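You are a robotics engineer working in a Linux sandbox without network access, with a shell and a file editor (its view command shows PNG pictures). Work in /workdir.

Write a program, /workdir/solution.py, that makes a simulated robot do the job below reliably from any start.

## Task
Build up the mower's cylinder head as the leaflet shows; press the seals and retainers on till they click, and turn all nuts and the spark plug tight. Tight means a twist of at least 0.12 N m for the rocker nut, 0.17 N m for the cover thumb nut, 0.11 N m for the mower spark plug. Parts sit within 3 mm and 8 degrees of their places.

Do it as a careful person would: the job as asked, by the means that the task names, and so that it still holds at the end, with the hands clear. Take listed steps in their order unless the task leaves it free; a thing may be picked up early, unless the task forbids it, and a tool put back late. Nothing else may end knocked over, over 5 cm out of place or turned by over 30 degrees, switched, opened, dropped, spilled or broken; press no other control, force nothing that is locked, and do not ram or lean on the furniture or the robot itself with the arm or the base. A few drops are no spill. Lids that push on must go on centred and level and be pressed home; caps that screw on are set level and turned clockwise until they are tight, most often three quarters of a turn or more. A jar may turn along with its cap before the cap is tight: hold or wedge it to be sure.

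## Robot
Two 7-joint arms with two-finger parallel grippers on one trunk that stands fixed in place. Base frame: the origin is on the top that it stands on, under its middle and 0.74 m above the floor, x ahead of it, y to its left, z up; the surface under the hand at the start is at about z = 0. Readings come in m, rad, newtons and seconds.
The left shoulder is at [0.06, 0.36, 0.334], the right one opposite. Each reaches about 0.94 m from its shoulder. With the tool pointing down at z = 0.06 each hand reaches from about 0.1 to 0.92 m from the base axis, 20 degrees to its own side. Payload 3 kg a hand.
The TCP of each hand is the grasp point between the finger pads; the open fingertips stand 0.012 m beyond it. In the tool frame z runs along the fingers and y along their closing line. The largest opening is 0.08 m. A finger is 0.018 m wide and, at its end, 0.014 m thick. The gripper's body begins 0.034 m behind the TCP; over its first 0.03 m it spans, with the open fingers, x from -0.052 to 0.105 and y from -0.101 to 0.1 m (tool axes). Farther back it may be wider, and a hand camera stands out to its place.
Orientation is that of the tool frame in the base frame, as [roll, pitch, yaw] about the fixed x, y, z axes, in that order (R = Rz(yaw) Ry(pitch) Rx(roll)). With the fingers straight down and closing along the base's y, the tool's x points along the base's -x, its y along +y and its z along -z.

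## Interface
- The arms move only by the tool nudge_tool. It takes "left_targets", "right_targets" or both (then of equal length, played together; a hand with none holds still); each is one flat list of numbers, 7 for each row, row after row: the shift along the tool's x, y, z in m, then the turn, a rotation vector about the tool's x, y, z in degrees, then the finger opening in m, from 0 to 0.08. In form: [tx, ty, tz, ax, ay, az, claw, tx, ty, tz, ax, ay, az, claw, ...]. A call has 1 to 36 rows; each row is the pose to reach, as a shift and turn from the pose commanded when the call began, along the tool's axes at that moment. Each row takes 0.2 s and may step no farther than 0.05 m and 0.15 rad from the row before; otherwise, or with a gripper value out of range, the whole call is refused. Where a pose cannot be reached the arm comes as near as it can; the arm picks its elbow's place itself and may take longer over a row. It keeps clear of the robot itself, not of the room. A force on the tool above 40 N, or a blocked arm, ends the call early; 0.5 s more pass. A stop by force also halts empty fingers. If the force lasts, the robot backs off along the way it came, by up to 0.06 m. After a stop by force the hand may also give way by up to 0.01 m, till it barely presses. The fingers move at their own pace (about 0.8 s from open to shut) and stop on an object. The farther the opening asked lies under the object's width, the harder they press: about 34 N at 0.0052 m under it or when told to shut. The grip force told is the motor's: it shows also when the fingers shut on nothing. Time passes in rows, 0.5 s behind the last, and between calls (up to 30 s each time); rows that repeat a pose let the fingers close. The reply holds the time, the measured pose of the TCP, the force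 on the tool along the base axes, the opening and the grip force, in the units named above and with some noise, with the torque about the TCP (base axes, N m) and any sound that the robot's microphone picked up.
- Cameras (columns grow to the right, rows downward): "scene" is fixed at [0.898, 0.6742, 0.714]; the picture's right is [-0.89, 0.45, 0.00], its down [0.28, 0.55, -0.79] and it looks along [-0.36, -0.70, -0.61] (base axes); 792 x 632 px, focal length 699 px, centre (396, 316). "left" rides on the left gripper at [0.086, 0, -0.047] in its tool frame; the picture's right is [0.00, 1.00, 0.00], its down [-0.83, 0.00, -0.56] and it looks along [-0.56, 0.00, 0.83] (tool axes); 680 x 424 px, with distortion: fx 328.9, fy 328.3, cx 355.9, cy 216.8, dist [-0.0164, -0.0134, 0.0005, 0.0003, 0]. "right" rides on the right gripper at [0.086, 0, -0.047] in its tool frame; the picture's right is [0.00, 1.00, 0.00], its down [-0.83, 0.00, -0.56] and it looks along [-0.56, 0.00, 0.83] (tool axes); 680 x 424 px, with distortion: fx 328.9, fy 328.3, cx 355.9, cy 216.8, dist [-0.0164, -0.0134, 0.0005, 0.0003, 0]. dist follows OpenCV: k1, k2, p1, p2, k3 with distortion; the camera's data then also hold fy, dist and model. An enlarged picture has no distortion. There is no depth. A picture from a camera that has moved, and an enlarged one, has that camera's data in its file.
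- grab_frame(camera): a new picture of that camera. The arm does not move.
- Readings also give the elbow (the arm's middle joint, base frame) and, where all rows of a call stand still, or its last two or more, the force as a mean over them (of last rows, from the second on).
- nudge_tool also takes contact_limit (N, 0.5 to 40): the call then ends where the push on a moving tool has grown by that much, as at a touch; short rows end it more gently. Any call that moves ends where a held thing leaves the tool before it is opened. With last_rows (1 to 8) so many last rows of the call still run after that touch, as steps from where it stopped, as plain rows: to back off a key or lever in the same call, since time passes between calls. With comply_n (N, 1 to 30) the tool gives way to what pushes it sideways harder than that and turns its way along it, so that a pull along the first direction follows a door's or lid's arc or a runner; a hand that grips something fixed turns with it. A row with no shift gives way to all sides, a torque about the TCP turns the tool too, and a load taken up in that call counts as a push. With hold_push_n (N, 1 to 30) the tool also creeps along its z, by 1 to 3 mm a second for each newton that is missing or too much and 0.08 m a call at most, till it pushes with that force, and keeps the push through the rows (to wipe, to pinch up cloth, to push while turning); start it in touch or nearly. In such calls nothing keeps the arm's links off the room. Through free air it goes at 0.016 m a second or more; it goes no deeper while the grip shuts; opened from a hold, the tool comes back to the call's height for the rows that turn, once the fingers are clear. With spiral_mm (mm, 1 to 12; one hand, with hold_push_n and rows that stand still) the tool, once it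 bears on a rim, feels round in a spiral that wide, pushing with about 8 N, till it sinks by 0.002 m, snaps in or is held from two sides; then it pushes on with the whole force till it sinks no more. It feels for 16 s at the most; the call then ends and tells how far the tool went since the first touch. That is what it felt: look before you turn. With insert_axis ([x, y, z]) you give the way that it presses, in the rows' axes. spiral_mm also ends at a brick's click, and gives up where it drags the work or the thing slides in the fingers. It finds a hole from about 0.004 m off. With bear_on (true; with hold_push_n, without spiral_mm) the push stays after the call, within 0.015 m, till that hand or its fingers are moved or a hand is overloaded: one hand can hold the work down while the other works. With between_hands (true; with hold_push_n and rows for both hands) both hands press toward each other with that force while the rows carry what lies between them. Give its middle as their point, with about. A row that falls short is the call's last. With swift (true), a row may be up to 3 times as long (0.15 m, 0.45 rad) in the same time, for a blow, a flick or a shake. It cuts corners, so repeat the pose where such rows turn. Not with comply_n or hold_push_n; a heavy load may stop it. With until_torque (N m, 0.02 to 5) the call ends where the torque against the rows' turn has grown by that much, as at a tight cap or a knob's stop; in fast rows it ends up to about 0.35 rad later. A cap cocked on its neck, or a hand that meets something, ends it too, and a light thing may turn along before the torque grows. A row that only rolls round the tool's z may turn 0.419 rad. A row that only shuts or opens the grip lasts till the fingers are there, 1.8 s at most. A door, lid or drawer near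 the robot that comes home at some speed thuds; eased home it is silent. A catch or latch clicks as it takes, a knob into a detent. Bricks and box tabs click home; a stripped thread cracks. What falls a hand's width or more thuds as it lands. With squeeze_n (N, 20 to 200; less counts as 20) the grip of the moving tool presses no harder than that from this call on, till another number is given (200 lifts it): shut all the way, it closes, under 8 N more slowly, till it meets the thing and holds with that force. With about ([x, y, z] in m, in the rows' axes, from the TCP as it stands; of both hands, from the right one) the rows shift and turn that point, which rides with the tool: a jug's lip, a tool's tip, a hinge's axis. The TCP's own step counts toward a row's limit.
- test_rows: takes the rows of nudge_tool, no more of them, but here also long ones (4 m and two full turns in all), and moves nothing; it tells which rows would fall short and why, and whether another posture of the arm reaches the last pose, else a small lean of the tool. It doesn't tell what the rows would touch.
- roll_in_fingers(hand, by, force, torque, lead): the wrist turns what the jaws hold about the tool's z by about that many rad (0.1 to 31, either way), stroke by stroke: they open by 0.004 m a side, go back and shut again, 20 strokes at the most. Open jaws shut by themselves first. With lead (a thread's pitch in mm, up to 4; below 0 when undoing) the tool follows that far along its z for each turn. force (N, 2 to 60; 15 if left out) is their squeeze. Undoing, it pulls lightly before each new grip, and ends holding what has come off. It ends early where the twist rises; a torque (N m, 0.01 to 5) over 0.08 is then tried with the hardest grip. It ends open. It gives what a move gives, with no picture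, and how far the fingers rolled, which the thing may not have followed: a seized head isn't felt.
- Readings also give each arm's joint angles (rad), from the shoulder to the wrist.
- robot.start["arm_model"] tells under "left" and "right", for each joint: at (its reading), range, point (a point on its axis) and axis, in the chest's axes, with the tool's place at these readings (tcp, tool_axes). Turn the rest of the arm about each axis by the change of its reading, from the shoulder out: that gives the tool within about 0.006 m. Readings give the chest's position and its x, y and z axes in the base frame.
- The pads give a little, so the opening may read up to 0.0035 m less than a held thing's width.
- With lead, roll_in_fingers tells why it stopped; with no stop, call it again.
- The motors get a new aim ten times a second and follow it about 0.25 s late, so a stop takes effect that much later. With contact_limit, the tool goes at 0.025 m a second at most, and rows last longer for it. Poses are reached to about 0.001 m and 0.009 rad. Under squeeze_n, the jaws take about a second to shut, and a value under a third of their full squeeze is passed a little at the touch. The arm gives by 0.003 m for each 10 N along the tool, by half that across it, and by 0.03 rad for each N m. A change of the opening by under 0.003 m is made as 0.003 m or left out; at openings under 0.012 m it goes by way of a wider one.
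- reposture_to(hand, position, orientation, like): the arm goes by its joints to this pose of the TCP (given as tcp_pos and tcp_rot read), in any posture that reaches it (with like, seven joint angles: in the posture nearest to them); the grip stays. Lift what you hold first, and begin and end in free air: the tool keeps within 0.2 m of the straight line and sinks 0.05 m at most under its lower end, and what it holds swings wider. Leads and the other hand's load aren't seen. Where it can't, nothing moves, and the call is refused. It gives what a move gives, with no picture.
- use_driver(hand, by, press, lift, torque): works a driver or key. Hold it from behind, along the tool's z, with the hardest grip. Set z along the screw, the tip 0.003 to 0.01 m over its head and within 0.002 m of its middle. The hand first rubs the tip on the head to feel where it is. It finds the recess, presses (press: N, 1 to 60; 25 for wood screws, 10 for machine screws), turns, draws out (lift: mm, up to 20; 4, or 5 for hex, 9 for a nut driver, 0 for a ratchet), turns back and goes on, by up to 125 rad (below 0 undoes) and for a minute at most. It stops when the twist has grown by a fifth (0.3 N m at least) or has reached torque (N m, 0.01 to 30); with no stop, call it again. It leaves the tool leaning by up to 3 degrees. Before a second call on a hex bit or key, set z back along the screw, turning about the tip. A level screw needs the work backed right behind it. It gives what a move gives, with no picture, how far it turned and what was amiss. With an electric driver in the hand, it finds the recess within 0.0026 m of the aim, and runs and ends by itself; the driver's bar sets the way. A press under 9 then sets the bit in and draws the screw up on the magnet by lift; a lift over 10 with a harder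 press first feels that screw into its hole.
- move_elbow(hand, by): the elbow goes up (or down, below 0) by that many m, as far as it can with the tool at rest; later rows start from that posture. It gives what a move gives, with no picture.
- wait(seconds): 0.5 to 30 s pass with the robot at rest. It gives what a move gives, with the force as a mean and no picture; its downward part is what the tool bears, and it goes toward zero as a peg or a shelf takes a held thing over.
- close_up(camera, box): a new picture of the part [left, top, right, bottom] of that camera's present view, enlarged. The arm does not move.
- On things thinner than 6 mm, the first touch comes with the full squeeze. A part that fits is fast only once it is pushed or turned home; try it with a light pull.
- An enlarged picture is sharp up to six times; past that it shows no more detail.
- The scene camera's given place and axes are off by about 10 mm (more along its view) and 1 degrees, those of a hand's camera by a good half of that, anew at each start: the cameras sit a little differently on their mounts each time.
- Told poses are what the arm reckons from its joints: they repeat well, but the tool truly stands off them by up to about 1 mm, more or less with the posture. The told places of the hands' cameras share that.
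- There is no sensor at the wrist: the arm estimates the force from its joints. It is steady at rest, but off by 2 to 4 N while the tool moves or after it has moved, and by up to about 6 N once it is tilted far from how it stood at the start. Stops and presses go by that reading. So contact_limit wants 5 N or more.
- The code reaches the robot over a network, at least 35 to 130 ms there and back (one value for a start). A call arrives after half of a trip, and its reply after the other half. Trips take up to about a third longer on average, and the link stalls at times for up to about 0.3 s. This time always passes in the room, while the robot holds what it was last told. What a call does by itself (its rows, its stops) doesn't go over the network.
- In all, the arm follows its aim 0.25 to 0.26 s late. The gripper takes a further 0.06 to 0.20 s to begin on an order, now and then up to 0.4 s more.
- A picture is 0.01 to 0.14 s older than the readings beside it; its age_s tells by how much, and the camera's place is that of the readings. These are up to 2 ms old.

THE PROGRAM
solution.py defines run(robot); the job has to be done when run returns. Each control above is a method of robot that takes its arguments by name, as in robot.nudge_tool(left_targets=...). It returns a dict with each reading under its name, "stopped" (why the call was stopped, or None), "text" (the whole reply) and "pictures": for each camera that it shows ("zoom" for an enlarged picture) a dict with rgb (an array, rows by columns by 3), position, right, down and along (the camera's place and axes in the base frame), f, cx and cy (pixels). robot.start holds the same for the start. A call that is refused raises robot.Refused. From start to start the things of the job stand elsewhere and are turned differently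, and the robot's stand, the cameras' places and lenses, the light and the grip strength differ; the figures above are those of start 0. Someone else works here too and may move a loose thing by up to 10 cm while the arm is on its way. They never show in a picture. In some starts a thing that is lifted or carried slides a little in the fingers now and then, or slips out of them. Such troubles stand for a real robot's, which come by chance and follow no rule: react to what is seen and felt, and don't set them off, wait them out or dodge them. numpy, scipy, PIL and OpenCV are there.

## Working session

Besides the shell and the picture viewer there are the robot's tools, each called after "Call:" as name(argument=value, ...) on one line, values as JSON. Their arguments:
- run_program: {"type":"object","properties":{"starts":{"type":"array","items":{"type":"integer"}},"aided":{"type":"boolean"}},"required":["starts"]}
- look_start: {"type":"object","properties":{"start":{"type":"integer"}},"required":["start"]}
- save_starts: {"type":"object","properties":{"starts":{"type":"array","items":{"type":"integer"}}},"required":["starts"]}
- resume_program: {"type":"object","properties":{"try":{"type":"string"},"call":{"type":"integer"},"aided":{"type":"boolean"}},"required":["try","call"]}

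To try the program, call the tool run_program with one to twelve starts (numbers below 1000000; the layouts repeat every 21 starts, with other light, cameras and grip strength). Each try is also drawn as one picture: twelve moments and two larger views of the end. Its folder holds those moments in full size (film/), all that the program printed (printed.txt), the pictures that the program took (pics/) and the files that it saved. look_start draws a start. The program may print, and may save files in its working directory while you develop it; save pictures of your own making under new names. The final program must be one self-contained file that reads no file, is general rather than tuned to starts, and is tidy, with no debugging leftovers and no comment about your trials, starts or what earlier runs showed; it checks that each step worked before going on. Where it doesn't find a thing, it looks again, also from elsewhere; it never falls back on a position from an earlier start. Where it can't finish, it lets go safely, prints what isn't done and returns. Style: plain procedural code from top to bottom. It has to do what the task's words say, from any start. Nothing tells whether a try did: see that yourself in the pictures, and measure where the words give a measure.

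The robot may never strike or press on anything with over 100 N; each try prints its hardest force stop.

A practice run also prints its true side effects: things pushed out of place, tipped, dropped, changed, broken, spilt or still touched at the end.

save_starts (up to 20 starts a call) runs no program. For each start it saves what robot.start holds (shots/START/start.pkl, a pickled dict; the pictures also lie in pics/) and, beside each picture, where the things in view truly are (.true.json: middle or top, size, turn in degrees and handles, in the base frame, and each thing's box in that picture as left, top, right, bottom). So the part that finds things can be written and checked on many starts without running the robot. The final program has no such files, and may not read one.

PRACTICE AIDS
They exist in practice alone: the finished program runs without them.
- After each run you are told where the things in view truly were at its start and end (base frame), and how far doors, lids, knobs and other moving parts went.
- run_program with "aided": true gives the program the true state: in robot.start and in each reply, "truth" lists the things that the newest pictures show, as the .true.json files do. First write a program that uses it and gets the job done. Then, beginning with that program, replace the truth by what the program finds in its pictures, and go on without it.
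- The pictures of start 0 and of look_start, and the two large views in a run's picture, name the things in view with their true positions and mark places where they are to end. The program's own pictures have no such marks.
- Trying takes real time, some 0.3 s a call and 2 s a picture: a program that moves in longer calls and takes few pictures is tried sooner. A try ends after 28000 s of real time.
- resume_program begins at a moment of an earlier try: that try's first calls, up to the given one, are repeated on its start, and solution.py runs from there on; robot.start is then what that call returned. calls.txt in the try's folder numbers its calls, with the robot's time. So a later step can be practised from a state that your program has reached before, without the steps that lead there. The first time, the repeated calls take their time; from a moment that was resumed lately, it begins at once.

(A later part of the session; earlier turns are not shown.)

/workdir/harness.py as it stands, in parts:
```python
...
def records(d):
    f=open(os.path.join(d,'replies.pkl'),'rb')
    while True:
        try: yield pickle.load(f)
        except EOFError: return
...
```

Call:
run_program(starts=[1,2,5,9], aided=true)

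```text
start 1: the program ran to its end; ended at 1684 s after 992 calls; force stops 0; side effects: none; picture: runs/020_start1/film.png
truly, at the start (base frame, m): valve spring middle [0.592, 0.129, 0.015], turned 84.0 degrees; pushrod middle [0.393, 0.287, 0.055], turned 100.0 degrees; rocker arm middle [0.628, 0.331, 0.01], turned 61.0 degrees; valve spring middle [0.549, 0.298, 0.015], turned 97.0 degrees; pushrod middle [0.385, 0.329, 0.055], turned 100.0 degrees; rocker arm middle [0.519, 0.447, 0.01], turned 104.0 degrees; guide plate middle [0.628, 0.051, 0.01], turned 56.0 degrees; cork gasket middle [0.408, -0.306, 0.018], turned 96.0 degrees; rocker cover middle [0.567, -0.257, 0.049], turned 89.0 degrees; stem seal middle [0.649, 0.149, 0.006], turned 62.0 degrees; spring retainer middle [0.528, 0.183, 0.005], turned 114.0 degrees; rocker nut middle [0.408, 0.226, 0.008], turned 74.0 degrees; cover thumb nut middle [0.62, -0.108, 0.016], turned 93.0 degrees; stem seal middle [0.661, 0.223, 0.006], turned 124.0 degrees; spring retainer middle [0.494, 0.245, 0.005], turned 56.0 degrees; rocker nut middle [0.468, 0.292, 0.008], turned 117.0 degrees
truly, at the end (base frame, m): cork gasket middle [0.415, 0.04, 0.087], turned -90.0 degrees; rocker cover middle [0.415, 0.04, 0.137], turned 90.0 degrees; cover thumb nut middle [0.415, 0.12, 0.109], turned 17.0 degrees; mower spark plug middle [0.509, 0.04, 0.084], turned 140.0 degrees; drilled block middle [0.383, 0.338, 0.018], turned 100.0 degrees; ribbed board middle [0.408, -0.306, 0.008], turned 96.0 degrees

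start 2: the program ran to its end; ended at 606 s after 398 calls; force stops 0; side effects: none; picture: runs/020_start2/film.png
truly, at the start (base frame, m): valve spring middle [0.556, 0.104, 0.015], turned 85.0 degrees; pushrod middle [0.232, 0.25, 0.055], turned 65.0 degrees; rocker arm middle [0.642, 0.314, 0.01], turned 90.0 degrees; valve spring middle [0.45, 0.162, 0.015], turned 82.0 degrees; pushrod middle [0.25, 0.289, 0.055], turned 65.0 degrees; rocker arm middle [0.548, 0.332, 0.01], turned 80.0 degrees; guide plate middle [0.639, 0.048, 0.01], turned 111.0 degrees; cork gasket middle [0.422, -0.308, 0.018], turned 100.0 degrees; rocker cover middle [0.597, -0.269, 0.049], turned 104.0 degrees; stem seal middle [0.641, 0.181, 0.006], turned 99.0 degrees; spring retainer middle [0.496, 0.154, 0.005], turned 126.0 degrees; rocker nut middle [0.342, 0.274, 0.008], turned 108.0 degrees; cover thumb nut middle [0.618, -0.03, 0.016], turned 109.0 degrees; stem seal middle [0.546, 0.182, 0.006], turned 92.0 degrees; spring retainer middle [0.535, 0.274, 0.005], turned 67.0 degrees; rocker nut middle [0.514, 0.378, 0.008], turned 51.0 degrees
truly, at the end (base frame, m): valve spring middle [0.385, 0.066, 0.1], turned -109.0 degrees; pushrod middle [0.232, 0.25, 0.055], turned 65.0 degrees; rocker arm middle [0.642, 0.314, 0.01], turned 90.0 degrees; valve spring middle [0.385, 0.014, 0.1], turned 144.0 degrees; pushrod middle [0.25, 0.289, 0.055], turned 65.0 degrees; rocker arm middle [0.548, 0.332, 0.01], turned 80.0 degrees; guide plate middle [0.427, 0.04, 0.095], turned 90.0 degrees; cork gasket middle [0.422, -0.308, 0.018], turned 100.0 degrees; rocker cover middle [0.597, -0.269, 0.049], turned 104.0 degrees; stem seal middle [0.385,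 0.066, 0.097], turned 159.0 degrees; spring retainer middle [0.385, 0.014, 0.118], turned -178.0 degrees; rocker nut middle [0.342, 0.274, 0.008], turned 108.0 degrees; cover thumb nut middle [0.618, -0.03, 0.016], turned 109.0 degrees; stem seal middle [0.385, 0.014, 0.097], turned 158.0 degrees; spring retainer middle [0.385, 0.066, 0.118], turned -120.0 degrees; rocker nut middle [0.514, 0.378, 0.008], turned 51.0 degrees
Not done: pushrod

start 5: the program ran to its end; ended at 719 s after 466 calls; force stops 5, the hardest at 44 N; side effects: none; picture: runs/020_start5/film.png
truly, at the start (base frame, m): valve spring middle [0.623, 0.067, 0.015], turned 84.0 degrees; pushrod middle [0.308, 0.287, 0.055], turned 111.0 degrees; rocker arm middle [0.537, 0.326, 0.01], turned 83.0 degrees; valve spring middle [0.557, 0.249, 0.015], turned 98.0 degrees; pushrod middle [0.293, 0.326, 0.055], turned 111.0 degrees; rocker arm middle [0.602, 0.37, 0.01], turned 94.0 degrees; guide plate middle [0.597, -0.024, 0.01], turned 78.0 degrees; cork gasket middle [0.407, -0.235, 0.018], turned 77.0 degrees; rocker cover middle [0.584, -0.302, 0.049], turned 78.0 degrees; stem seal middle [0.489, 0.148, 0.006], turned 61.0 degrees; spring retainer middle [0.601, 0.119, 0.005], turned 122.0 degrees; rocker nut middle [0.498, 0.246, 0.008], turned 69.0 degrees; cover thumb nut middle [0.62, -0.136, 0.016], turned 105.0 degrees; stem seal middle [0.618, 0.224, 0.006], turned 80.0 degrees; spring retainer middle [0.563, 0.192, 0.005], turned 97.0 degrees; rocker nut middle [0.479, 0.428, 0.008], turned 105.0 degrees
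truly, at the end (base frame, m): valve spring middle [0.385, 0.014, 0.1], turned 135.0 degrees; pushrod middle [0.308, 0.287, 0.055], turned 111.0 degrees; rocker arm middle [0.537, 0.326, 0.01], turned 83.0 degrees; valve spring middle [0.385, 0.066, 0.1], turned 158.0 degrees; pushrod middle [0.293, 0.326, 0.055], turned 111.0 degrees; rocker arm middle [0.602, 0.37, 0.01], turned 94.0 degrees; guide plate middle [0.427, 0.04, 0.095], turned 90.0 degrees; cork gasket middle [0.407, -0.235, 0.018], turned 77.0 degrees; rocker cover middle [0.584, -0.302, 0.049], turned 78.0 degrees; stem seal middle [0.385, 0.014, 0.097], turned 132.0 degrees; spring retainer middle [0.385, 0.066, 0.128], turned -177.0 degrees; rocker nut middle [0.498, 0.246, 0.008], turned 69.0 degrees; cover thumb nut middle [0.62, -0.136, 0.016], turned 105.0 degrees; stem seal middle [0.385, 0.066, 0.097], turned 140.0 degrees; spring retainer middle [0.385, 0.066, 0.118], turned 156.0 degrees; rocker nut middle [0.479, 0.428, 0.008], turned 105.0 degrees
Not done: retainer
Not done: retainer

start 9: the program ran to its end; ended at 1419 s after 898 calls; force stops 0; side effects: none; picture: runs/020_start9/film.png
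truly, at the start (base frame, m): valve spring middle [0.569, 0.092, 0.015], turned 90.0 degrees; pushrod middle [0.416, 0.173, 0.055], turned 118.0 degrees; rocker arm middle [0.545, 0.233, 0.01], turned 72.0 degrees; valve spring middle [0.655, 0.052, 0.015], turned 67.0 degrees; pushrod middle [0.396, 0.21, 0.055], turned 118.0 degrees; rocker arm middle [0.638, 0.248, 0.01], turned 75.0 degrees; guide plate middle [0.567, -0.003, 0.01], turned 108.0 degrees; cork gasket middle [0.28, -0.284, 0.018], turned 108.0 degrees; rocker cover middle [0.581, -0.405, 0.049], turned 92.0 degrees; stem seal middle [0.528, 0.166, 0.006], turned 102.0 degrees; spring retainer middle [0.477, 0.063, 0.005], turned 96.0 degrees; rocker nut middle [0.565, 0.131, 0.008], turned 71.0 degrees; cover thumb nut middle [0.56, -0.142, 0.016], turned 50.0 degrees; stem seal middle [0.635, 0.115, 0.006], turned 77.0 degrees; spring retainer middle [0.376, 0.08, 0.005], turned 51.0 degrees; rocker nut middle [0.459, 0.325, 0.008], turned 71.0 degrees
truly, at the end (base frame, m): cork gasket middle [0.28, -0.284, 0.018], turned 108.0 degrees; rocker cover middle [0.415, -0.06, 0.134], turned 90.0 degrees; cover thumb nut middle [0.415, 0.02, 0.109], turned 141.0 degrees; cover thumb nut middle [0.415, -0.14, 0.109], turned 114.0 degrees; mower spark plug middle [0.615, -0.063, 0.01], turned 127.0 degrees; drilled block middle [0.391, 0.218, 0.018], turned 118.0 degrees; ribbed board middle [0.28, -0.284, 0.008], turned 108.0 degrees
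Not done: gasket
Not done: plug
```

```bash
cd /workdir; grep -v " scan " runs/020_start1/log.txt | cut -c1-190 | awk '/twist/{c++; if(c%2) next} {print}' | sed -n '1,75p'
```

```text
   3      5     6 head 0.62
  22     32    38 calibrated right [415.5 40.7 84.5] 0.23 0.95
  45     66    80 calibrated left [415.3 39.8 85.8] 0.12 0.96
  49     74    89 leaflet [297.2 -34.0 0.8] 5.25 0.93
  49     74    98 STEP seal left -30 26 0
  52     82   107 above seal 0.98 [-0.5 -0.1 0.0] [0.98]
  52     82   107 plan seal -60.00 26.80
  54     88   112 before seal 0.95 [0.3 -0.2 0.0] 
  54     88   112 both [0.1 0.0 0.5] [661.6 223.0 1.3]
  60     94   119 shut seal 13.50 36.30 [-0.0 0.5 -0.5]
  62     96   122 in hand seal 0.81 [0.1 0.0 0.3] [0.2 -0.5 0.0]
  64     99   131 in hand seal 0.88 [-0.0 -0.1 0.0] [0.0 0.1 -0.0]
  67    102   135 hover [-0.5 -0.2 0.2] [0.1 0.0 16.2]
  68    105   140 lowered seal 7.90 True [0.50 0.90 1.60]
  75    112   148 touch seal 0.39
  80    116   153   ! nudge_tool snap None
  80    116   153 pressed True -0.91 [-5.20 4.70 21.60]
  83    119   157 seated seal 0.91 [0.3 0.1 -0.2] [0.5 -1.3 -0.0]
  83    119   157 DONE seal [([385, 66, 97], -177.0, 0, [91, 103])]
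  83    119   157 STEP seal left -30 -26 0
  86    122   163 above seal 1.00 [-0.3 0.1 -0.0] [1.00]
  86    122   163 plan seal -40.00 26.80
  88    128   166 before seal 0.96 [0.4 0.1 0.1] 
  88    128   166 both [0.1 0.2 0.3] [649.2 148.4 1.1]
  91    131   170 shut seal 13.50 35.90 [0.7 0.2 0.2]
  93    132   172 in hand seal 0.90 [0.2 -0.0 0.7] [0.1 -0.8 0.0]
  95    136   178 in hand seal 0.98 [-0.1 -0.0 -0.0] [0.1 0.4 -0.0]
  98    138   182 hover [0.2 -0.5 0.5] [-0.7 0.1 15.1]
  99    140   184 lowered seal 36.50 True [-0.90 0.70 3.30]
 100    141   186 lowered seal 36.40 True [0.30 -0.80 1.00]
 101    145   193   ! nudge_tool None stopped in row 3 (left hand): it sank and bears again, or is held from two sides; the commanded pose is now the measured one
 101    145   193 spiral 7.60 [-0.1 0.4 -28.8]
 108    152   200 touch seal 0.59
 114    158   208   ! nudge_tool snap None
 114    158   208 pressed True -0.71 [-2.40 6.20 21.80]
 119    162   213 seated seal 0.96 [0.1 0.4 -0.0] [1.2 -1.2 -0.0]
 119    162   213 DONE seal [([385, 14, 97], 103.0, 0, [91, 103]), ([385, 66, 97], -177.0, 0, [91, 103])]
 119    162   213 STEP spring left -30 26 0
 122    165   220 above spring 1.00 [-0.3 -0.3 0.1] [1.00]
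 122    165   220 plan spring -50.00 37
 124    171   226 before spring 0.75 [1.1 -0.9 0.2] 
 124    171   226 both [0.1 0.0 1.9] [549.5 297.9 2.7]
 130    177   233 shut spring 23.10 36.00 [0.0 -0.0 -0.1]
 132    179   237 in hand spring 0.62 [0.7 -0.6 0.2] [-0.1 -1.5 0.0]
 134    182   245 in hand spring 0.65 [0.2 -0.1 -0.0] [-0.1 -0.8 0.0]
 137    185   251 hover [-0.4 0.2 0.6] [-1.0 0.1 29.9]
 138    188   256 lowered spring 2.10 True [0.70 -1.00 0.30]
 141    190   260 seated spring 0.74 [0.3 -0.2 1.4] [0.1 -0.6 -0.0]
 141    190   260 DONE spring [([385, 66, 100], 147.0, 0, [85, 115])]
 141    190   260 STEP spring left -30 -26 0
 144    192   268 above spring 1.00 [-0.2 -0.0 0.1] [1.00]
 144    192   268 plan spring -70.00 37
 146    198   274 before spring 0.72 [0.6 -1.1 0.2] 
 146    198   275 both [0.1 -0.0 1.7] [592.3 128.9 2.5]
 149    202   279 shut spring 23.70 36.00 [0.3 -0.0 -0.1]
 151    203   283 in hand spring 0.61 [0.3 -0.6 0.1] [0.1 -1.1 -0.0]
 153    207   290 in hand spring 0.59 [0.2 -0.1 0.0] [-0.0 -0.5 0.0]
 156    210   294 hover [-0.5 0.5 0.2] [-1.1 -0.0 29.9]
 157    213   298 lowered spring 1.58 True [0.10 0.00 0.70]
 160    216   303 seated spring 0.74 [-0.0 0.3 1.5] [-0.1 -0.6 -0.0]
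 160    216   303 DONE spring [([384, 14, 100], 153.0, 0, [85, 115]), ([385, 66, 100], 147.0, 0, [85, 115])]
 160    216   303 STEP retainer left -30 26 0
 163    218   308 above retainer 1.00 [-0.6 -0.3 0.1] [1.00]
 163    218   308 plan retainer -60.00 36.50
 165    224   313 before retainer 0.95 [0.6 -0.6 0.1] 
 165    224   313 both [0.0 0.0 1.1] [494.8 245.4 1.9]
 168    228   317 shut retainer 23.40 36.00 [-0.1 -0.0 0.1]
 170    229   319 in hand retainer 0.85 [0.4 -0.5 -0.4] [0.2 -1.3 -0.0]
 172    232   325 in hand retainer 0.84 [0.3 -0.0 -0.2] [0.1 -0.1 -0.0]
 175    235   328 hover [-0.8 -0.4 0.7] [-0.9 0.0 16.4]
 176    237   330 lowered retainer 42.77 True [1.50 1.20 -0.30]
 177    238   332 lowered retainer 33.67 True [0.60 -0.20 0.70]
 178    244   341   ! nudge_tool None stopped in row 3 (left hand): it sank and bears again, or is held from two sides; the commanded pose is now the measured one
 178    244   341 spiral 29.17 [0.1 0.4 -4.5]
 185    251   349 touch retainer 1.29
```

View /workdir/runs/020_start1/film.png

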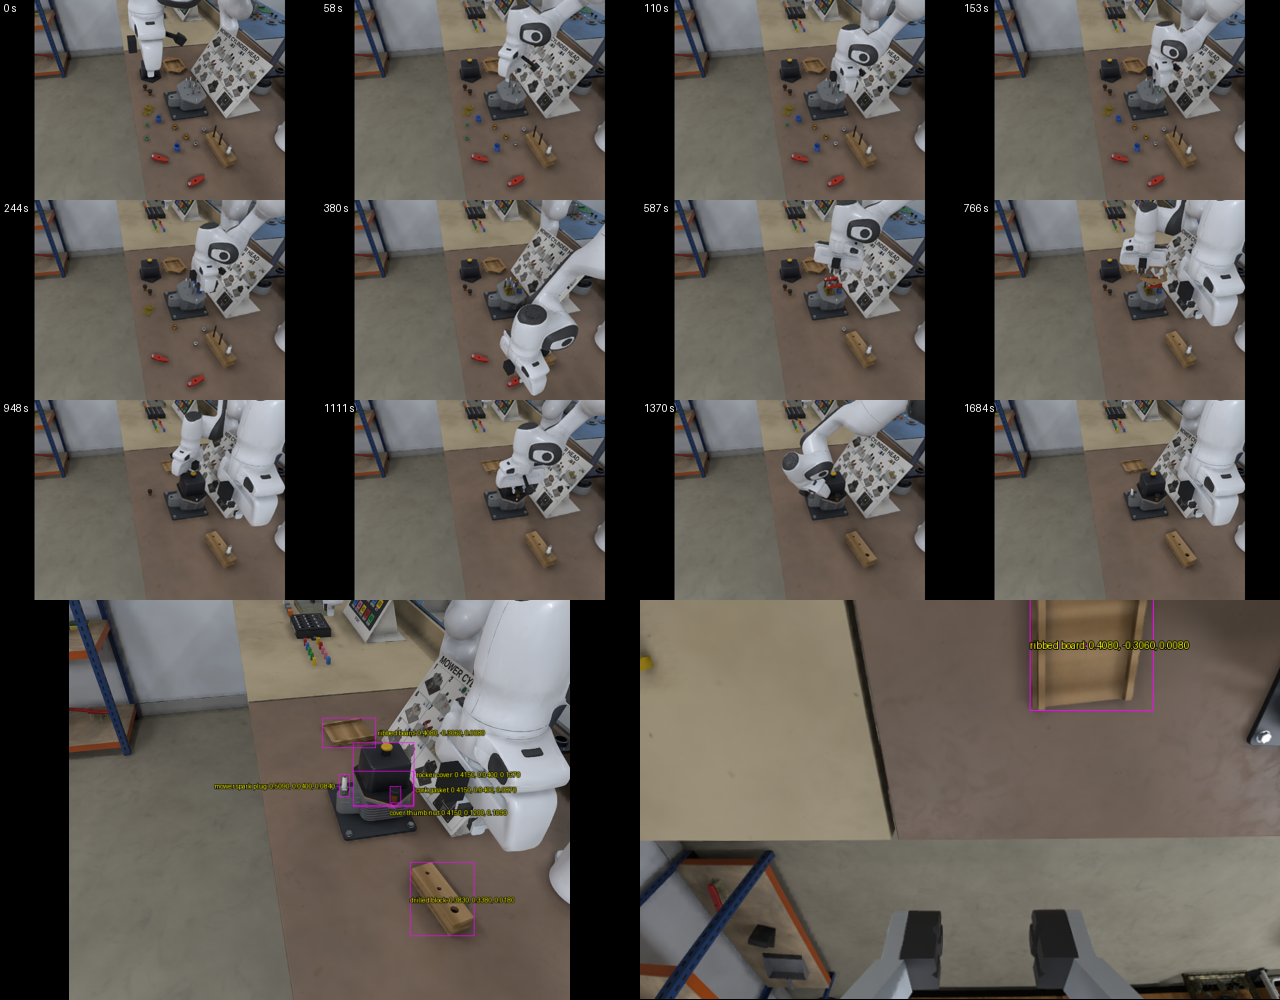

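```bash
cd /workdir; cat > brief.py <<'E'
import sys,re
def brief(d,lo=0,hi=1e9,full=False):
    out=''
    for l in open(d+'/log.txt'):
        n,c,w,t=l.rstrip().split(None,3); n=int(n); a=t.split()
        if not lo<=n<=hi: continue
        if a[0]=='STEP': out+=f'\n{n} {c}s {" ".join(a[1:-4])}:'; continue
        f=re.findall(r'-?\d+\.\d+',t)
        if a[0] in('scan','plan','both','hover','touch'): 
            if full: out+=f' |{t}'
            continue
        if a[0] in('above','before'): out+=f' {a[0][0]}{f[0][1:] if f[0]!="1.00" else 1}'+(f'({",".join(f[1:4])})' if max(abs(float(x)) for x in f[1:4])>1.5 else '')
        elif a[0] in('in','seated'): out+=f' {"h" if a[0]=="in" else "S"}{f[0][1:]}'+(f'({",".join(f[1:4])})' if max(abs(float(x)) for x in f[1:4])>.9 else '')+(f'<{",".join(f[4:7])}>' if len(f)>6 and max(abs(float(x)) for x in f[4:7])>1.9 else '')
        elif a[0]=='shut': out+=f' w{float(f[0]):.1f}'
        elif a[0]=='lowered': out+=f' v{float(f[0]):.1f}'
        elif a[0]=='spiral': out+=f' @{float(f[0]):.1f}({f[1]},{f[2]})'
        elif a[0]=='pressed': out+=f' P{a[1][0]}{f[0]}/{float(f[3]):.0f}N'
        elif a[0]=='twist': out+=f' t{f[0].replace("0.",".")}'
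        elif a[0]=='pull': out+=f' pull{a[1][0]}{f[2]}'
        elif a[0]=='!':
            if 'it sank and bears' not in t and t.strip()!='! nudge_tool snap None': out+=f' [!{n} {t[13:110]}]'
        elif a[0]=='DONE': out+=' ok'
        else: out+=f' [{n} {t[:230]}]'
    print('==',d,out)
if __name__=='__main__':
    ds=[a for a in sys.argv[1:] if '_' in a]; r=[int(a) for a in sys.argv[1:] if a.isdigit()]
    for d in ds: brief(d if d.startswith('runs') else 'runs/'+d,*r,full='-f' in sys.argv)
E
python3 brief.py 020_start1 020_start9
```

```text
== runs/020_start1  [3 head 0.62] [22 calibrated right [415.5 40.7 84.5] 0.23 0.95] [45 calibrated left [415.3 39.8 85.8] 0.12 0.96] [49 leaflet [297.2 -34.0 0.8] 5.25 0.93]
49 74s seal: a.98 b.95 w13.5 h.81 h.88 v7.9 PT-0.91/22N S.91 ok
83 119s seal: a1 b.96 w13.5 h.90 h.98 v36.5 v36.4 @7.6(-0.1,0.4) PT-0.71/22N S.96 ok
119 162s spring: a1 b.75 w23.1 h.62 h.65 v2.1 S.74(0.3,-0.2,1.4) ok
141 190s spring: a1 b.72 w23.7 h.61 h.59 v1.6 S.74(-0.0,0.3,1.5) ok
160 216s retainer: a1 b.95 w23.4 h.85 h.84 v42.8 v33.7 @29.2(0.1,0.4) PT0.19/14N S.90 ok
192 257s retainer: a1 b.98 w22.9 h.84 h.84 v29.5 PT0.09/20N S.90 ok
226 296s plate: a.98 b.84 w5.2 h.87 h.88 v4.5 S.86<-0.3,2.0,-0.6> ok
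244 318s pushrod: a.95(2.0,1.2,0.1) b1(-2.6,-0.9,0.1) w5.2 h.88(1.6,-0.7,0.8) h.78(-1.8,-0.4,0.1) v-49.3 S.00(-0.1,-0.5,2.4) [263 DOUBT pushrod [([439, 66, 82], 150.0, 0, [35, 129])]]
263 343s pushrod: a.97(2.0,1.0,0.1) b.97(-2.7,-0.7,0.1) w4.9 h.98(0.8,-1.0,1.0) h.85(-2.1,-0.2,0.0) v-49.4 S.97(-0.1,-0.2,2.1) ok
285 371s rocker: a1 b.96 w20.8 h.96 h.99 v39.0 S.93 ok
307 398s rocker: a1 b.86 w20.8 h.90 h.95 v54.2 v39.2 S.94 ok
329 425s rocker nut: a.83 b.76 w16.9 h.71 h.64 v60.8 pullT0.0 t-.08 t-.07 t-.09 t.06 t.06 t-.06 t-.05 t-.02 t.01 [401 screwed rocker nut 14 0] S.82 ok
403 587s rocker nut: a.75 b.78 w16.4 h.71 h.67 v60.6 pullT0.0 t.11 t.14 t-.02 t.05 t-.08 t-.07 t-.11 t-.11 t-.12 [465 screwed rocker nut 14 0] S.81 ok
467 741s gasket: a1 b.76 w10.9 h.90 h.67(0.2,-0.1,-1.4) S.84(0.5,-0.4,2.7)<-2.3,0.3,0.1> [488 DOUBT gasket [([415, 40, 87], -90.0, 0, [85, 89])]]
488 770s cover: a.96 b.98 w25.2 h.95 h.92 v4.5 S.90 ok
510 801s thumb nut: a.56 b.81 w21.6 h.89 h.87 v16.0 pullT0.0 t.01 t.11 t-.03 t-.02 t-.03 t.05 t-.01 t.02 t.02 t.10 t.11 t.11 t.17 t.14 t-.06 t.03 t.05 t.03 t.01 t-.01 t.01 t-.07 t.16 t.05 t.17 t.06 t.00 t-.03 t-.04 t.16 [691 screwed thumb nut 53 1] S.67(-0.3,-0.4,1.3) ok
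693 1087s thumb nut: a.54 b.73 w21.6 h.88 h.84 v16.3 pullT0.0 t-.03 t-.02 t.00 t-.02 t-.02 t-.02 t-.03 t.06 t.04 t.03 t.11 t-.02 t.04 t.03 t.04 t.05 t.05 t.09 t.09 t-.02 t-.10 t.02 t.06 t.05 t.01 t-.10 t.00 t-.08 t.06 t-.01 [837 screwed thumb nut 53 0] S.79(0.3,-0.1,1.1) ok
839 1334s plug: a.68 b.51 w12.2 h.62(1.1,-1.2,1.1) h.57(1.0,0.0,1.0) v-29.0 pullT0.0 t.08 t-.07 t-.01 t.13 t.14 t.00 t.03 t.06 t.09 t.07 t.06 t.01 t.10 t.14 t.08 t.05 t.09 t.06 t.10 t.12 t.07 t.12 t.09 t-.02 [989 screwed plug 41 0] S.67(0.2,0.4,-1.6) ok
== runs/020_start9  [3 head 0.96] [22 calibrated right [414.9 -59.8 85.7] 0.26 0.95] [45 calibrated left [414.5 -59.9 86.1] 0.26 0.95] [49 leaflet [288.6 56.5 1.1] 2.98 0.94]
49 76s seal: a1 b.97 w13.8 h.82 h.87 v37.3 v37.2 @7.7(-0.6,0.3) PT-1.71/20N S.91 ok
85 126s seal: a1 b.97 w12.7 h.81 h.82 v36.5 v7.8 PT-1.71/26N S.91 ok
122 170s spring: a1 b.70 w23.8 h.63 h.57 v2.7 v2.7 @2.6(-1.7,1.0) v2.4 v2.4 @1.0(1.2,-1.8) S.72(0.5,-0.6,1.4) ok
149 225s spring: a.78 b.08 [154 TROUBLE the spring is no longer where it was [([385, -35, 100], 155.0, 0, [85, 115]), ([651, 120, 15], 68.0, 0, [0, 30])]] [156 truth [([385, -35, 100], 155.0, 0, [85, 115]), ([651, 121, 15], 68.0, 0, [0, 30])]] a1(3.6,0.7,-0.1) b.75 w23.0 h.62 h.57 v2.7 v2.7 @2.4(-2.5,1.2) v2.2 v2.1 S.75(0.0,0.3,1.4) ok
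188 278s retainer: a1 b.97 w22.7 h.84 h.87 v29.5 PT-0.61/18N S.92 ok
222 317s retainer: a1 b.98 w23.0 h.93 h.80 v29.4 PT-0.51/20N S.86 ok
257 359s plate: a.97 b.79 w5.1 h.75 h.82 v4.5 S.85(-0.3,-0.1,1.1) ok
279 389s pushrod: a.97(2.0,1.0,0.0) b.96(-3.2,0.2,0.1) w5.4 h.95(1.0,-1.6,0.6) h.81 v-49.6 S.97 ok
302 422s pushrod: a.98(2.1,0.6,0.0) b1(-2.9,0.2,0.1) w5.4 h.89(0.4,-1.7,1.0) h.77 v-49.5 S.00 ok
324 451s rocker: a1 b.99 w20.5 h.97 h.97 v38.9 S.94 ok
346 478s rocker: a1 b.97 w20.5 h.95 h.92 v39.3 S.92 ok
368 504s rocker nut: a.82 b.79 w16.5 h.65 h.66 v60.5 pullT0.0 t.06 t.02 t.11 t.11 t.25 [417 screwed rocker nut 10 3] S.90 ok
419 625s rocker nut: a.75 b.82 w16.5 h.76 h.71 v60.6 pullT0.0 t.20 t.26 t.23 [469 screwed rocker nut 8 3] S.83 ok
471 735s gasket: a1 b.90 w0.0 [483 TROUBLE the gasket is not in the hand [([280, -284, 18], 108.0, 0, [16, 20])]] [485 truth [([280, -284, 18], 108.0, 0, [16, 20])]] a1 b.86 w0.0 [500 TROUBLE the gasket is not in the hand [([280, -284, 18], 108.0, 0, [16, 20])]] [502 truth [([280, -284, 18], 108.0, 0, [16, 20])]] a1 b.85 w0.0 [517 TROUBLE the gasket is not in the hand [([280, -284, 18], 108.0, 0, [16, 20])]] [519 truth [([280, -284, 18], 108.0, 0, [16, 20])]]
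523 801s cover: a.97 b.98 w25.4 h.96 h.89 v2.7 S.94(-0.1,1.1,-4.1) [545 DOUBT cover [([415, -59, 134], 90.0, 0, [85, 182])]]
545 833s thumb nut: a.52 b.81 w21.6 h.91 h.90 v15.7 pullT0.2 t-.02 t-.05 t-.01 t-.05 t-.10 t-.04 t-.01 t.24 t.17 t.12 t.11 t.22 t.17 t.12 t.17 t.31 t.11 t.17 t.22 t.25 [668 screwed thumb nut 43 3] S.71(-0.2,-0.3,1.1) ok
670 1042s thumb nut: a.62 b.68 w21.3 h.74 h.89 v16.1 pullT0.0 t-.01 t.01 t.02 t.06 t.07 t-.01 t.12 t.33 t.17 t.25 [772 screwed thumb nut 33 3] S.80(0.2,0.1,1.1) ok
774 1221s plug: a.64 b.57 w11.9 h.68(1.4,-2.4,1.0) h.62(1.2,0.0,0.8) v-24.6 v-24.6 @-25.1(-2.0,0.8) v-25.2 v-24.9 @-25.9(1.5,2.4) v-26.0 v-26.0 @-37.2(0.3,-0.4) pullF4.7 v-31.0 pullF8.3 v-31.1 pullF7.4 v-30.9 [819 TROUBLE the thread of the plug does not take [([505, -56, 89], -161.0, 57, [59, 119])]] [821 truth [([505, -56, 88], -161.0, 57, [58, 118])]] [855 TROUBLE no plug is to be found [([615, -63, 10], 127.0, 90, [0, 21])]] [857 truth [([615, -63, 10], 127.0, 90, [0, 21])]] [891 TROUBLE no plug is to be found [([615, -63, 10], 127.0, 90, [0, 21])]] [893 truth [([615, -63, 10], 127.0, 90, [0, 21])]]
```

```bash
cd /workdir; python3 brief.py 020_start2 020_start5
```

```text
== runs/020_start2  [3 head 0.97] [22 calibrated right [415.1 40.2 85.5] -0.09 0.96] [45 calibrated left [415.1 40.2 85.7] 0.27 0.96] [49 leaflet [285.5 -53.6 0.7] 2.25 0.93]
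49 76s seal: a1 b.00 [54 TROUBLE the seal is no longer where it was [([641, 181, 6], 99.0, 0, [0, 12]), ([588, 143, 6], 87.0, 0, [0, 12])]] [56 truth [([641, 181, 6], 99.0, 0, [0, 12]), ([615, 119, 6], 87.0, 0, [0, 12])]] a.98 b.98 w13.9 h.85 h.86 v26.8 v7.5 PT-1.37/23N S.89 ok
95 138s seal: a1 b.98 w13.9 h.79 h.90 v23.3 v7.3 PT-1.37/25N S.91 ok
131 180s spring: a1 b.68 w23.4 h.61(-1.4,-0.6,1.5) h.59 v4.2 v4.1 @3.9(0.3,1.2) v3.9 v3.6 @2.6(0.1,0.0) v2.5 v2.6 @1.8(-1.3,-1.4) S.88(1.7,-0.2,1.6)<0.1,-4.4,-0.0> ok
161 252s spring: a1 [164 make room spring left] a1 b.78 w23.4 h.55(-0.1,-0.7,2.0)<-0.0,-3.2,-0.0> [177 put down spring [455.0 190.2 0.7]] a1 b.78 w23.0 h.64 h.64 v4.4 v4.4 @4.8(-1.8,1.4) v4.6 v3.9 @2.7(0.5,0.2) v2.4 v2.4 @1.3(-0.2,-0.2) S.74(0.2,0.7,1.6) ok
212 357s retainer: a1 b.95 w23.8 h.95 [!226 thud stopped in row 6 (left hand): the held thing left the tool; the commanded pose is now the me] [226 TROUBLE the left arm did not get to its place [([496, 154, 5], 126.0, 0, [0, 11]), ([515, 314, 6], 119.0, 4, [-1, 12])]] [228 truth [([496, 154, 5], 126.0, 0, [0, 11]), ([515, 314, 5], 119.0, 0, [0, 11])]] a1 [235 make room retainer left] a1 b.98 w23.0 h.70<-0.0,-2.1,0.0> [248 put down retainer [505.0 190.2 0.7]] [!249 None stopped in row 6 (left hand): the held thing left the tool; the commanded pose is now the me] [249 TROUBLE the left arm did not get to its place [([509, 205, 5], 126.0, 0, [0, 11]), ([515, 314, 5], 119.0, 0, [0, 11])]] [251 truth [([509, 205, 5], 126.0, 0, [0, 11]), ([515, 314, 5], 119.0, 0, [0, 11])]] a1 b.95 w23.8 h.96 h.93 v42.4 v39.9 @29.1(-0.2,0.1) PT-0.17/21N S.93(0.1,0.0,1.1) ok
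290 475s retainer: a1 b.97 w23.2 h.95 h.93 v37.4 v28.9 PT-0.27/18N S.90 ok
324 514s plate: a.98 b.87 w4.9 h.84 h.79 v43.2 v5.3 S.92 ok
347 544s pushrod: a.98(1.8,1.7,0.1) [352 TROUBLE the left arm did not get to its place [([232, 250, 55], 65.0, 2, [8, 102]), ([250, 289, 55], 65.0, 2, [8, 102])]] [354 truth [([232, 250, 55], 65.0, 2, [8, 102]), ([250, 289, 55], 65.0, 2, [8, 102])]] a.99(1.8,1.6,0.1) [362 TROUBLE the left arm did not get to its place [([232, 250, 55], 65.0, 2, [8, 102]), ([250, 289, 55], 65.0, 2, [8, 102])]] [364 truth [([232, 250, 55], 65.0, 2, [8, 102]), ([250, 289, 55], 65.0, 2, [8, 102])]] a.98(1.7,1.5,0.1) [372 TROUBLE the left arm did not get to its place [([232, 250, 55], 65.0, 2, [8, 102]), ([250, 289, 55], 65.0, 2, [8, 102])]] [374 truth [([232, 250, 55], 65.0, 2, [8, 102]), ([250, 289, 55], 65.0, 2, [8, 102])]]
378 583s pushrod: a1(1.8,1.7,0.1) [382 TROUBLE the left arm did not get to its place [([232, 250, 55], 65.0, 2, [8, 102]), ([250, 289, 55], 65.0, 2, [8, 102])]] [384 truth [([232, 250, 55], 65.0, 2, [8, 102]), ([250, 289, 55], 65.0, 2, [8, 102])]] a.98(1.8,1.7,0.1) [392 TROUBLE the left arm did not get to its place [([232, 250, 55], 65.0, 2, [8, 102]), ([250, 289, 55], 65.0, 2, [8, 102])]] [394 truth [([232, 250, 55], 65.0, 2, [8, 102]), ([250, 289, 55], 65.0, 2, [8, 102])]]
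== runs/020_start5  [3 head 0.98] [22 calibrated right [414.9 40.0 85.0] -0.02 0.95] [45 calibrated left [414.3 40.6 84.8] -0.23 0.95] [49 leaflet [302.0 -27.1 -0.2] 1.66 0.93]
49 77s seal: a1 b.97 w13.7 h.87 h.87 v7.5 PT-0.47/22N S.94 ok
82 123s seal: a1 [85 make room seal left] a1 b.98 w12.8 h.81 [96 put down seal [480.0 190.6 -0.2]] a1 b.96 w14.0 h.78 h.87 v37.1 v37.1 @7.3(-0.6,-0.9) PT-0.77/24N S.90 ok
137 243s spring: a1 b.73 w23.9 h.58 h.61 v1.7 S.70(0.1,0.1,1.4) ok
159 272s spring: a1(0.6,1.9,-0.0) b.73 w23.8 h.69 h.58 v2.1 S.76(0.5,-0.2,1.8) ok
181 300s retainer: a1 b.95 w23.8 h.93 h.85 [!200 snap stopped in row 5 (left hand): the force on the tool changed by as much as was asked; the com] v27.9 [!213 None stopped in row 2 (left hand): the force on the tool passed its limit at 42 N (the readings a] PF0.53/0N PF0.63/34N [!240 None stopped in row 2 (left hand): the force on the tool passed its limit at 44 N (the readings a] PF0.53/-1N [241 TROUBLE the retainer did not click [([601, 119, 5], 122.0, 0, [0, 11]), ([385, 66, 118], 158.0, 0, [112, 123])]] [243 truth [([601, 119, 5], 122.0, 0, [0, 11]), ([385, 66, 118], 158.0, 0, [112, 123])]] a1 b.98 w23.8 h.92 h.85 v43.3 v38.1 @37.8(0.3,0.1) v37.9 v37.9 @37.8(-0.4,-0.3) v37.9 v37.8 @37.8(-0.2,0.4) [274 TROUBLE the retainer does not go down onto its place [([385, 66, 128], -177.0, 0, [123, 133]), ([385, 66, 118], 156.0, 0, [112, 123])]] [276 truth [([385, 66, 128], -177.0, 0, [123, 133]), ([385, 66, 118], 157.0, 0, [112, 123])]] [310 TROUBLE no retainer is to be found [([385, 66, 128], -177.0, 0, [123, 133]), ([385, 66, 118], 156.0, 0, [112, 123])]] [312 truth [([385, 66, 128], -177.0, 0, [123, 133]), ([385, 66, 118], 156.0, 0, [112, 123])]]
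316 485s retainer: [346 TROUBLE no retainer is to be found [([385, 66, 128], -177.0, 0, [123, 133]), ([385, 66, 118], 156.0, 0, [112, 123])]] [348 truth [([385, 66, 128], -177.0, 0, [123, 133]), ([385, 66, 118], 156.0, 0, [112, 123])]] [382 TROUBLE no retainer is to be found [([385, 66, 128], -177.0, 0, [123, 133]), ([385, 66, 118], 156.0, 0, [112, 123])]] [384 truth [([385, 66, 128], -177.0, 0, [123, 133]), ([385, 66, 118], 156.0, 0, [112, 123])]] [418 TROUBLE no retainer is to be found [([385, 66, 128], -177.0, 0, [123, 133]), ([385, 66, 118], 156.0, 0, [112, 123])]] [420 truth [([385, 66, 128], -177.0, 0, [123, 133]), ([385, 66, 118], 156.0, 0, [112, 123])]]
424 666s plate: a.90 b.87 w5.0 h.86 h.83 v3.5 S.77 ok
446 694s pushrod: a.97(2.0,1.3,0.1) [450 TROUBLE the left arm did not get to its place [([308, 287, 55], 111.0, 2, [8, 102]), ([293, 326, 55], 111.0, 2, [8, 102])]] [452 truth [([308, 287, 55], 111.0, 2, [8, 102]), ([293, 326, 55], 111.0, 2, [8, 102])]] a.98(1.9,1.1,0.1) [460 TROUBLE the left arm did not get to its place [([308, 287, 55], 111.0, 2, [8, 102]), ([293, 326, 55], 111.0, 2, [8, 102])]] [462 truth [([308, 287, 55], 111.0, 2, [8, 102]), ([293, 326, 55], 111.0, 2, [8, 102])]]
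```

```bash
cd /workdir; grep -h "twist\|screwed" runs/020_start1/log.txt | sed -E 's/\(\[[0-9]+, //g; s/, \[([0-9]+), [0-9]+\]\)/ z\1/g' | cut -c13-110 | sed -n '1,52p;84,110p' | paste - - ; echo; grep -h "twist\|screwed" runs/020_start9/log.txt | sed -E 's/\(\[[0-9]+, //g; s/, \[([0-9]+), [0-9]+\]\)/ z\1/g' | cut -c13-110 | head -32 | paste - -
python3 - <<'E'
import harness
for d,ns in (('020_start2',(351,352)),('020_start5',(450,)),('020_start9',range(476,484))):
    n=0
    for name,kw,r in harness.records('runs/'+d):
        if name=='start' or 'refused' in r: continue
        n+=1
        if n in ns: h='right' if d[-1]=='9' else 'left'; print(d,n,name,r[h+'_tcp_pos'],r[h+'_tcp_rot'],r[h+'_joint angles'],r[h+'_gripper_width'],r['stopped'],[ (k,v) for k,v in r.items() if not k.startswith(('left','right')) and k not in('text','truth','pictures','clock','chest position','chest axes','stopped')])
E
```

```text
  789 twist -0.08 -0.21 16.40 [66, 146], -119.0, 0 z139]	  803 twist -0.07 -0.14 16.90 [66, 146], -133.0, 0 z139]
  816 twist -0.09 -0.13 16.90 [66, 146], -134.0, 0 z139]	  829 twist 0.06 0.05 16.90 [66, 146], -135.0, 0 z139]
  843 twist 0.06 -0.06 16.90 [66, 146], -135.0, 0 z139]	  857 twist -0.06 -0.15 16.90 [66, 146], -136.0, 0 z139]
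  874 twist -0.05 -0.12 16.90 [66, 146], -137.0, 0 z139]	  887 twist -0.02 -0.10 16.90 [66, 146], -137.0, 0 z139]
  898 twist 0.01 -0.02 16.90 [66, 146], -138.0, 0 z139]	  901 screwed rocker nut 14 0
 1043 twist 0.11 -0.04 16.60 [14, 146], -156.0, 0 z139, 66, 146], -138.0, 0 z139]	 1056 twist 0.14 0.05 16.40 [14, 146], -158.0, 0 z139, 66, 146], -138.0, 0 z139]
 1070 twist -0.02 -0.13 16.40 [14, 146], -159.0, 0 z139, 66, 146], -138.0, 0 z139]	 1085 twist 0.05 0.05 16.40 [14, 146], -161.0, 0 z139, 66, 146], -138.0, 0 z139]
 1104 twist -0.08 -0.08 16.40 [14, 146], -163.0, 0 z139, 66, 146], -138.0, 0 z139]	 1121 twist -0.07 -0.21 16.40 [14, 146], -164.0, 0 z139, 66, 146], -138.0, 0 z139]
 1134 twist -0.11 -0.25 16.40 [14, 146], -165.0, 0 z139, 66, 146], -138.0, 0 z139]	 1149 twist -0.11 -0.19 16.40 [14, 146], -165.0, 0 z139, 66, 146], -138.0, 0 z139]
 1163 twist -0.12 -0.19 16.60 [14, 146], -165.0, 0 z139, 66, 146], -138.0, 0 z139]	 1166 screwed rocker nut 14 0
 1420 twist 0.01 0.07 21.60 [-40, 110], -163.0, 0 z94]	 1429 twist 0.11 0.03 21.60 [-40, 110], 126.0, 0 z94]
 1438 twist -0.03 -0.09 21.60 [-40, 110], 57.0, 0 z94]	 1446 twist -0.02 0.00 21.60 [-40, 110], -13.0, 0 z94]
 1456 twist -0.03 -0.01 21.60 [-40, 109], -83.0, 0 z93]	 1465 twist 0.05 0.02 21.30 [-40, 109], -153.0, 0 z93]
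 1475 twist -0.01 -0.06 21.60 [-40, 109], 136.0, 0 z93]	 1488 twist 0.02 -0.01 21.30 [-40, 109], 75.0, 0 z93]
 1503 twist 0.02 -0.03 21.30 [-40, 109], 61.0, 0 z93]	 1517 twist 0.10 0.10 21.30 [-40, 109], 51.0, 0 z93]
 1537 twist 0.11 0.10 21.30 [-40, 109], 49.0, 0 z93]	 1549 twist 0.11 0.12 21.30 [-40, 109], 48.0, 0 z93]
 1559 twist 0.17 0.08 21.30 [-40, 109], 48.0, 0 z93]	 1571 twist 0.14 0.16 21.30 [-40, 109], 48.0, 0 z93]
 1587 twist -0.06 0.07 21.80 [-40, 109], 43.0, 0 z93]	 1598 twist 0.03 0.02 21.30 [-40, 109], 44.0, 0 z93]
 1609 twist 0.05 -0.05 21.60 [-40, 109], 44.0, 0 z93]	 1617 twist 0.03 -0.01 21.30 [-40, 109], 44.0, 0 z93]
 1626 twist 0.01 -0.01 21.60 [-40, 109], 44.0, 0 z93]	 1635 twist -0.01 -0.07 21.30 [-40, 109], 44.0, 0 z93]
 1643 twist 0.01 0.00 21.30 [-40, 109], 43.0, 0 z93]	 1653 twist -0.07 0.00 21.30 [-40, 109], 43.0, 0 z93]
 1660 twist 0.16 0.20 21.30 [-40, 109], 43.0, 0 z93]	 1670 twist 0.05 0.03 21.30 [-40, 109], 43.0, 0 z93]
 1682 twist 0.17 0.15 21.30 [-40, 109], 43.0, 0 z93]	 1693 twist 0.06 0.16 21.30 [-40, 109], 43.0, 0 z93]
 1704 twist 0.00 0.00 21.30 [-40, 109], 43.0, 0 z93]	 1716 twist -0.03 0.00 21.30 [-40, 109], 43.0, 0 z93]
 1725 twist -0.04 -0.04 21.30 [-40, 109], 43.0, 0 z93]	 1734 twist 0.16 0.10 21.30 [-40, 109], 43.0, 0 z93]
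 1735 screwed thumb nut 53 1	 1888 twist -0.03 -0.09 21.30 [-40, 109], 43.0, 0 z93]
 2339 twist -0.07 -0.13 11.20 []	 2350 twist -0.01 0.00 11.40 []
 2361 twist 0.13 -0.02 11.40 []	 2370 twist 0.14 0.11 11.20 []
 2383 twist 0.00 -0.14 11.20 []	 2394 twist 0.03 0.05 11.40 []
 2402 twist 0.06 -0.15 11.40 []	 2414 twist 0.09 0.00 11.20 []
 2426 twist 0.07 -0.01 10.90 []	 2436 twist 0.06 -0.11 11.20 []
 2446 twist 0.01 -0.05 11.20 []	 2456 twist 0.10 0.05 11.20 []
 2463 twist 0.14 0.03 11.20 []	 2473 twist 0.08 0.00 11.20 []
 2484 twist 0.05 -0.03 11.20 []	 2495 twist 0.09 -0.06 11.20 []
 2505 twist 0.06 -0.03 10.90 []	 2513 twist 0.10 -0.12 10.90 []
 2522 twist 0.12 -0.11 10.90 []	 2530 twist 0.07 -0.02 11.20 []
 2539 twist 0.12 -0.10 10.90 []	 2548 twist 0.09 -0.02 10.90 []
 2559 twist -0.02 -0.02 11.20 []	 2561 screwed plug 41 0

  925 twist 0.06 -0.03 16.70 [-34, 146], 168.0, 0 z139]	  938 twist 0.02 -0.17 17.00 [-34, 146], 38.0, 0 z139]
  950 twist 0.11 -0.17 17.00 [-34, 146], 36.0, 0 z139]	  962 twist 0.11 -0.02 17.00 [-34, 146], 34.0, 0 z139]
  974 twist 0.25 0.06 17.00 [-34, 146], 32.0, 0 z139]	  977 screwed rocker nut 10 3
 1145 twist 0.20 0.12 16.50 [-86, 146], -161.0, 0 z139, -34, 146], 32.0, 0 z139]	 1161 twist 0.26 0.25 16.50 [-86, 146], -163.0, 0 z139, -34, 146], 32.0, 0 z139]
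 1179 twist 0.23 0.03 16.50 [-86, 146], -164.0, 0 z139, -34, 146], 32.0, 0 z139]	 1183 screwed rocker nut 8 3
 1468 twist -0.02 0.01 21.30 [-140, 110], -162.0, 0 z94]	 1478 twist -0.05 0.05 21.30 [-140, 110], 128.0, 0 z94]
 1484 twist -0.01 0.00 21.10 [-140, 110], 58.0, 0 z94]	 1493 twist -0.05 0.03 21.10 [-140, 110], -12.0, 0 z94]
 1500 twist -0.10 0.08 20.80 [-140, 109], -82.0, 0 z93]	 1511 twist -0.04 0.12 20.80 [-140, 109], -153.0, 0 z93]
 1518 twist -0.01 0.07 21.30 [-140, 109], 137.0, 0 z93]	 1526 twist 0.24 0.33 21.30 [-140, 109], 114.0, 0 z93]
 1533 twist 0.17 0.23 21.30 [-140, 109], 114.0, 0 z93]	 1540 twist 0.12 0.11 21.30 [-140, 109], 114.0, 0 z93]
 1546 twist 0.11 0.18 21.30 [-140, 109], 114.0, 0 z93]	 1552 twist 0.22 0.25 21.30 [-140, 109], 114.0, 0 z93]
 1558 twist 0.17 0.18 21.30 [-140, 109], 114.0, 0 z93]	 1564 twist 0.12 0.11 21.30 [-140, 109], 114.0, 0 z93]
 1570 twist 0.17 0.19 21.30 [-140, 109], 114.0, 0 z93]	 1576 twist 0.31 0.35 21.30 [-140, 109], 114.0, 0 z93]
 1581 twist 0.11 0.20 21.30 [-140, 109], 114.0, 0 z93]	 1587 twist 0.17 0.25 21.30 [-140, 109], 114.0, 0 z93]
 1594 twist 0.22 0.20 21.30 [-140, 109], 114.0, 0 z93]	 1600 twist 0.25 0.33 21.30 [-140, 109], 114.0, 0 z93]
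 1602 screwed thumb nut 43 3	 1778 twist -0.01 -0.07 21.30 [20, 110], -140.0, 0 z94, -140, 109], 114.0, 0 z93]Traceback (most recent call last):
  File "<stdin>", line 7, in <module>
KeyError: 'left_tcp_pos'
```

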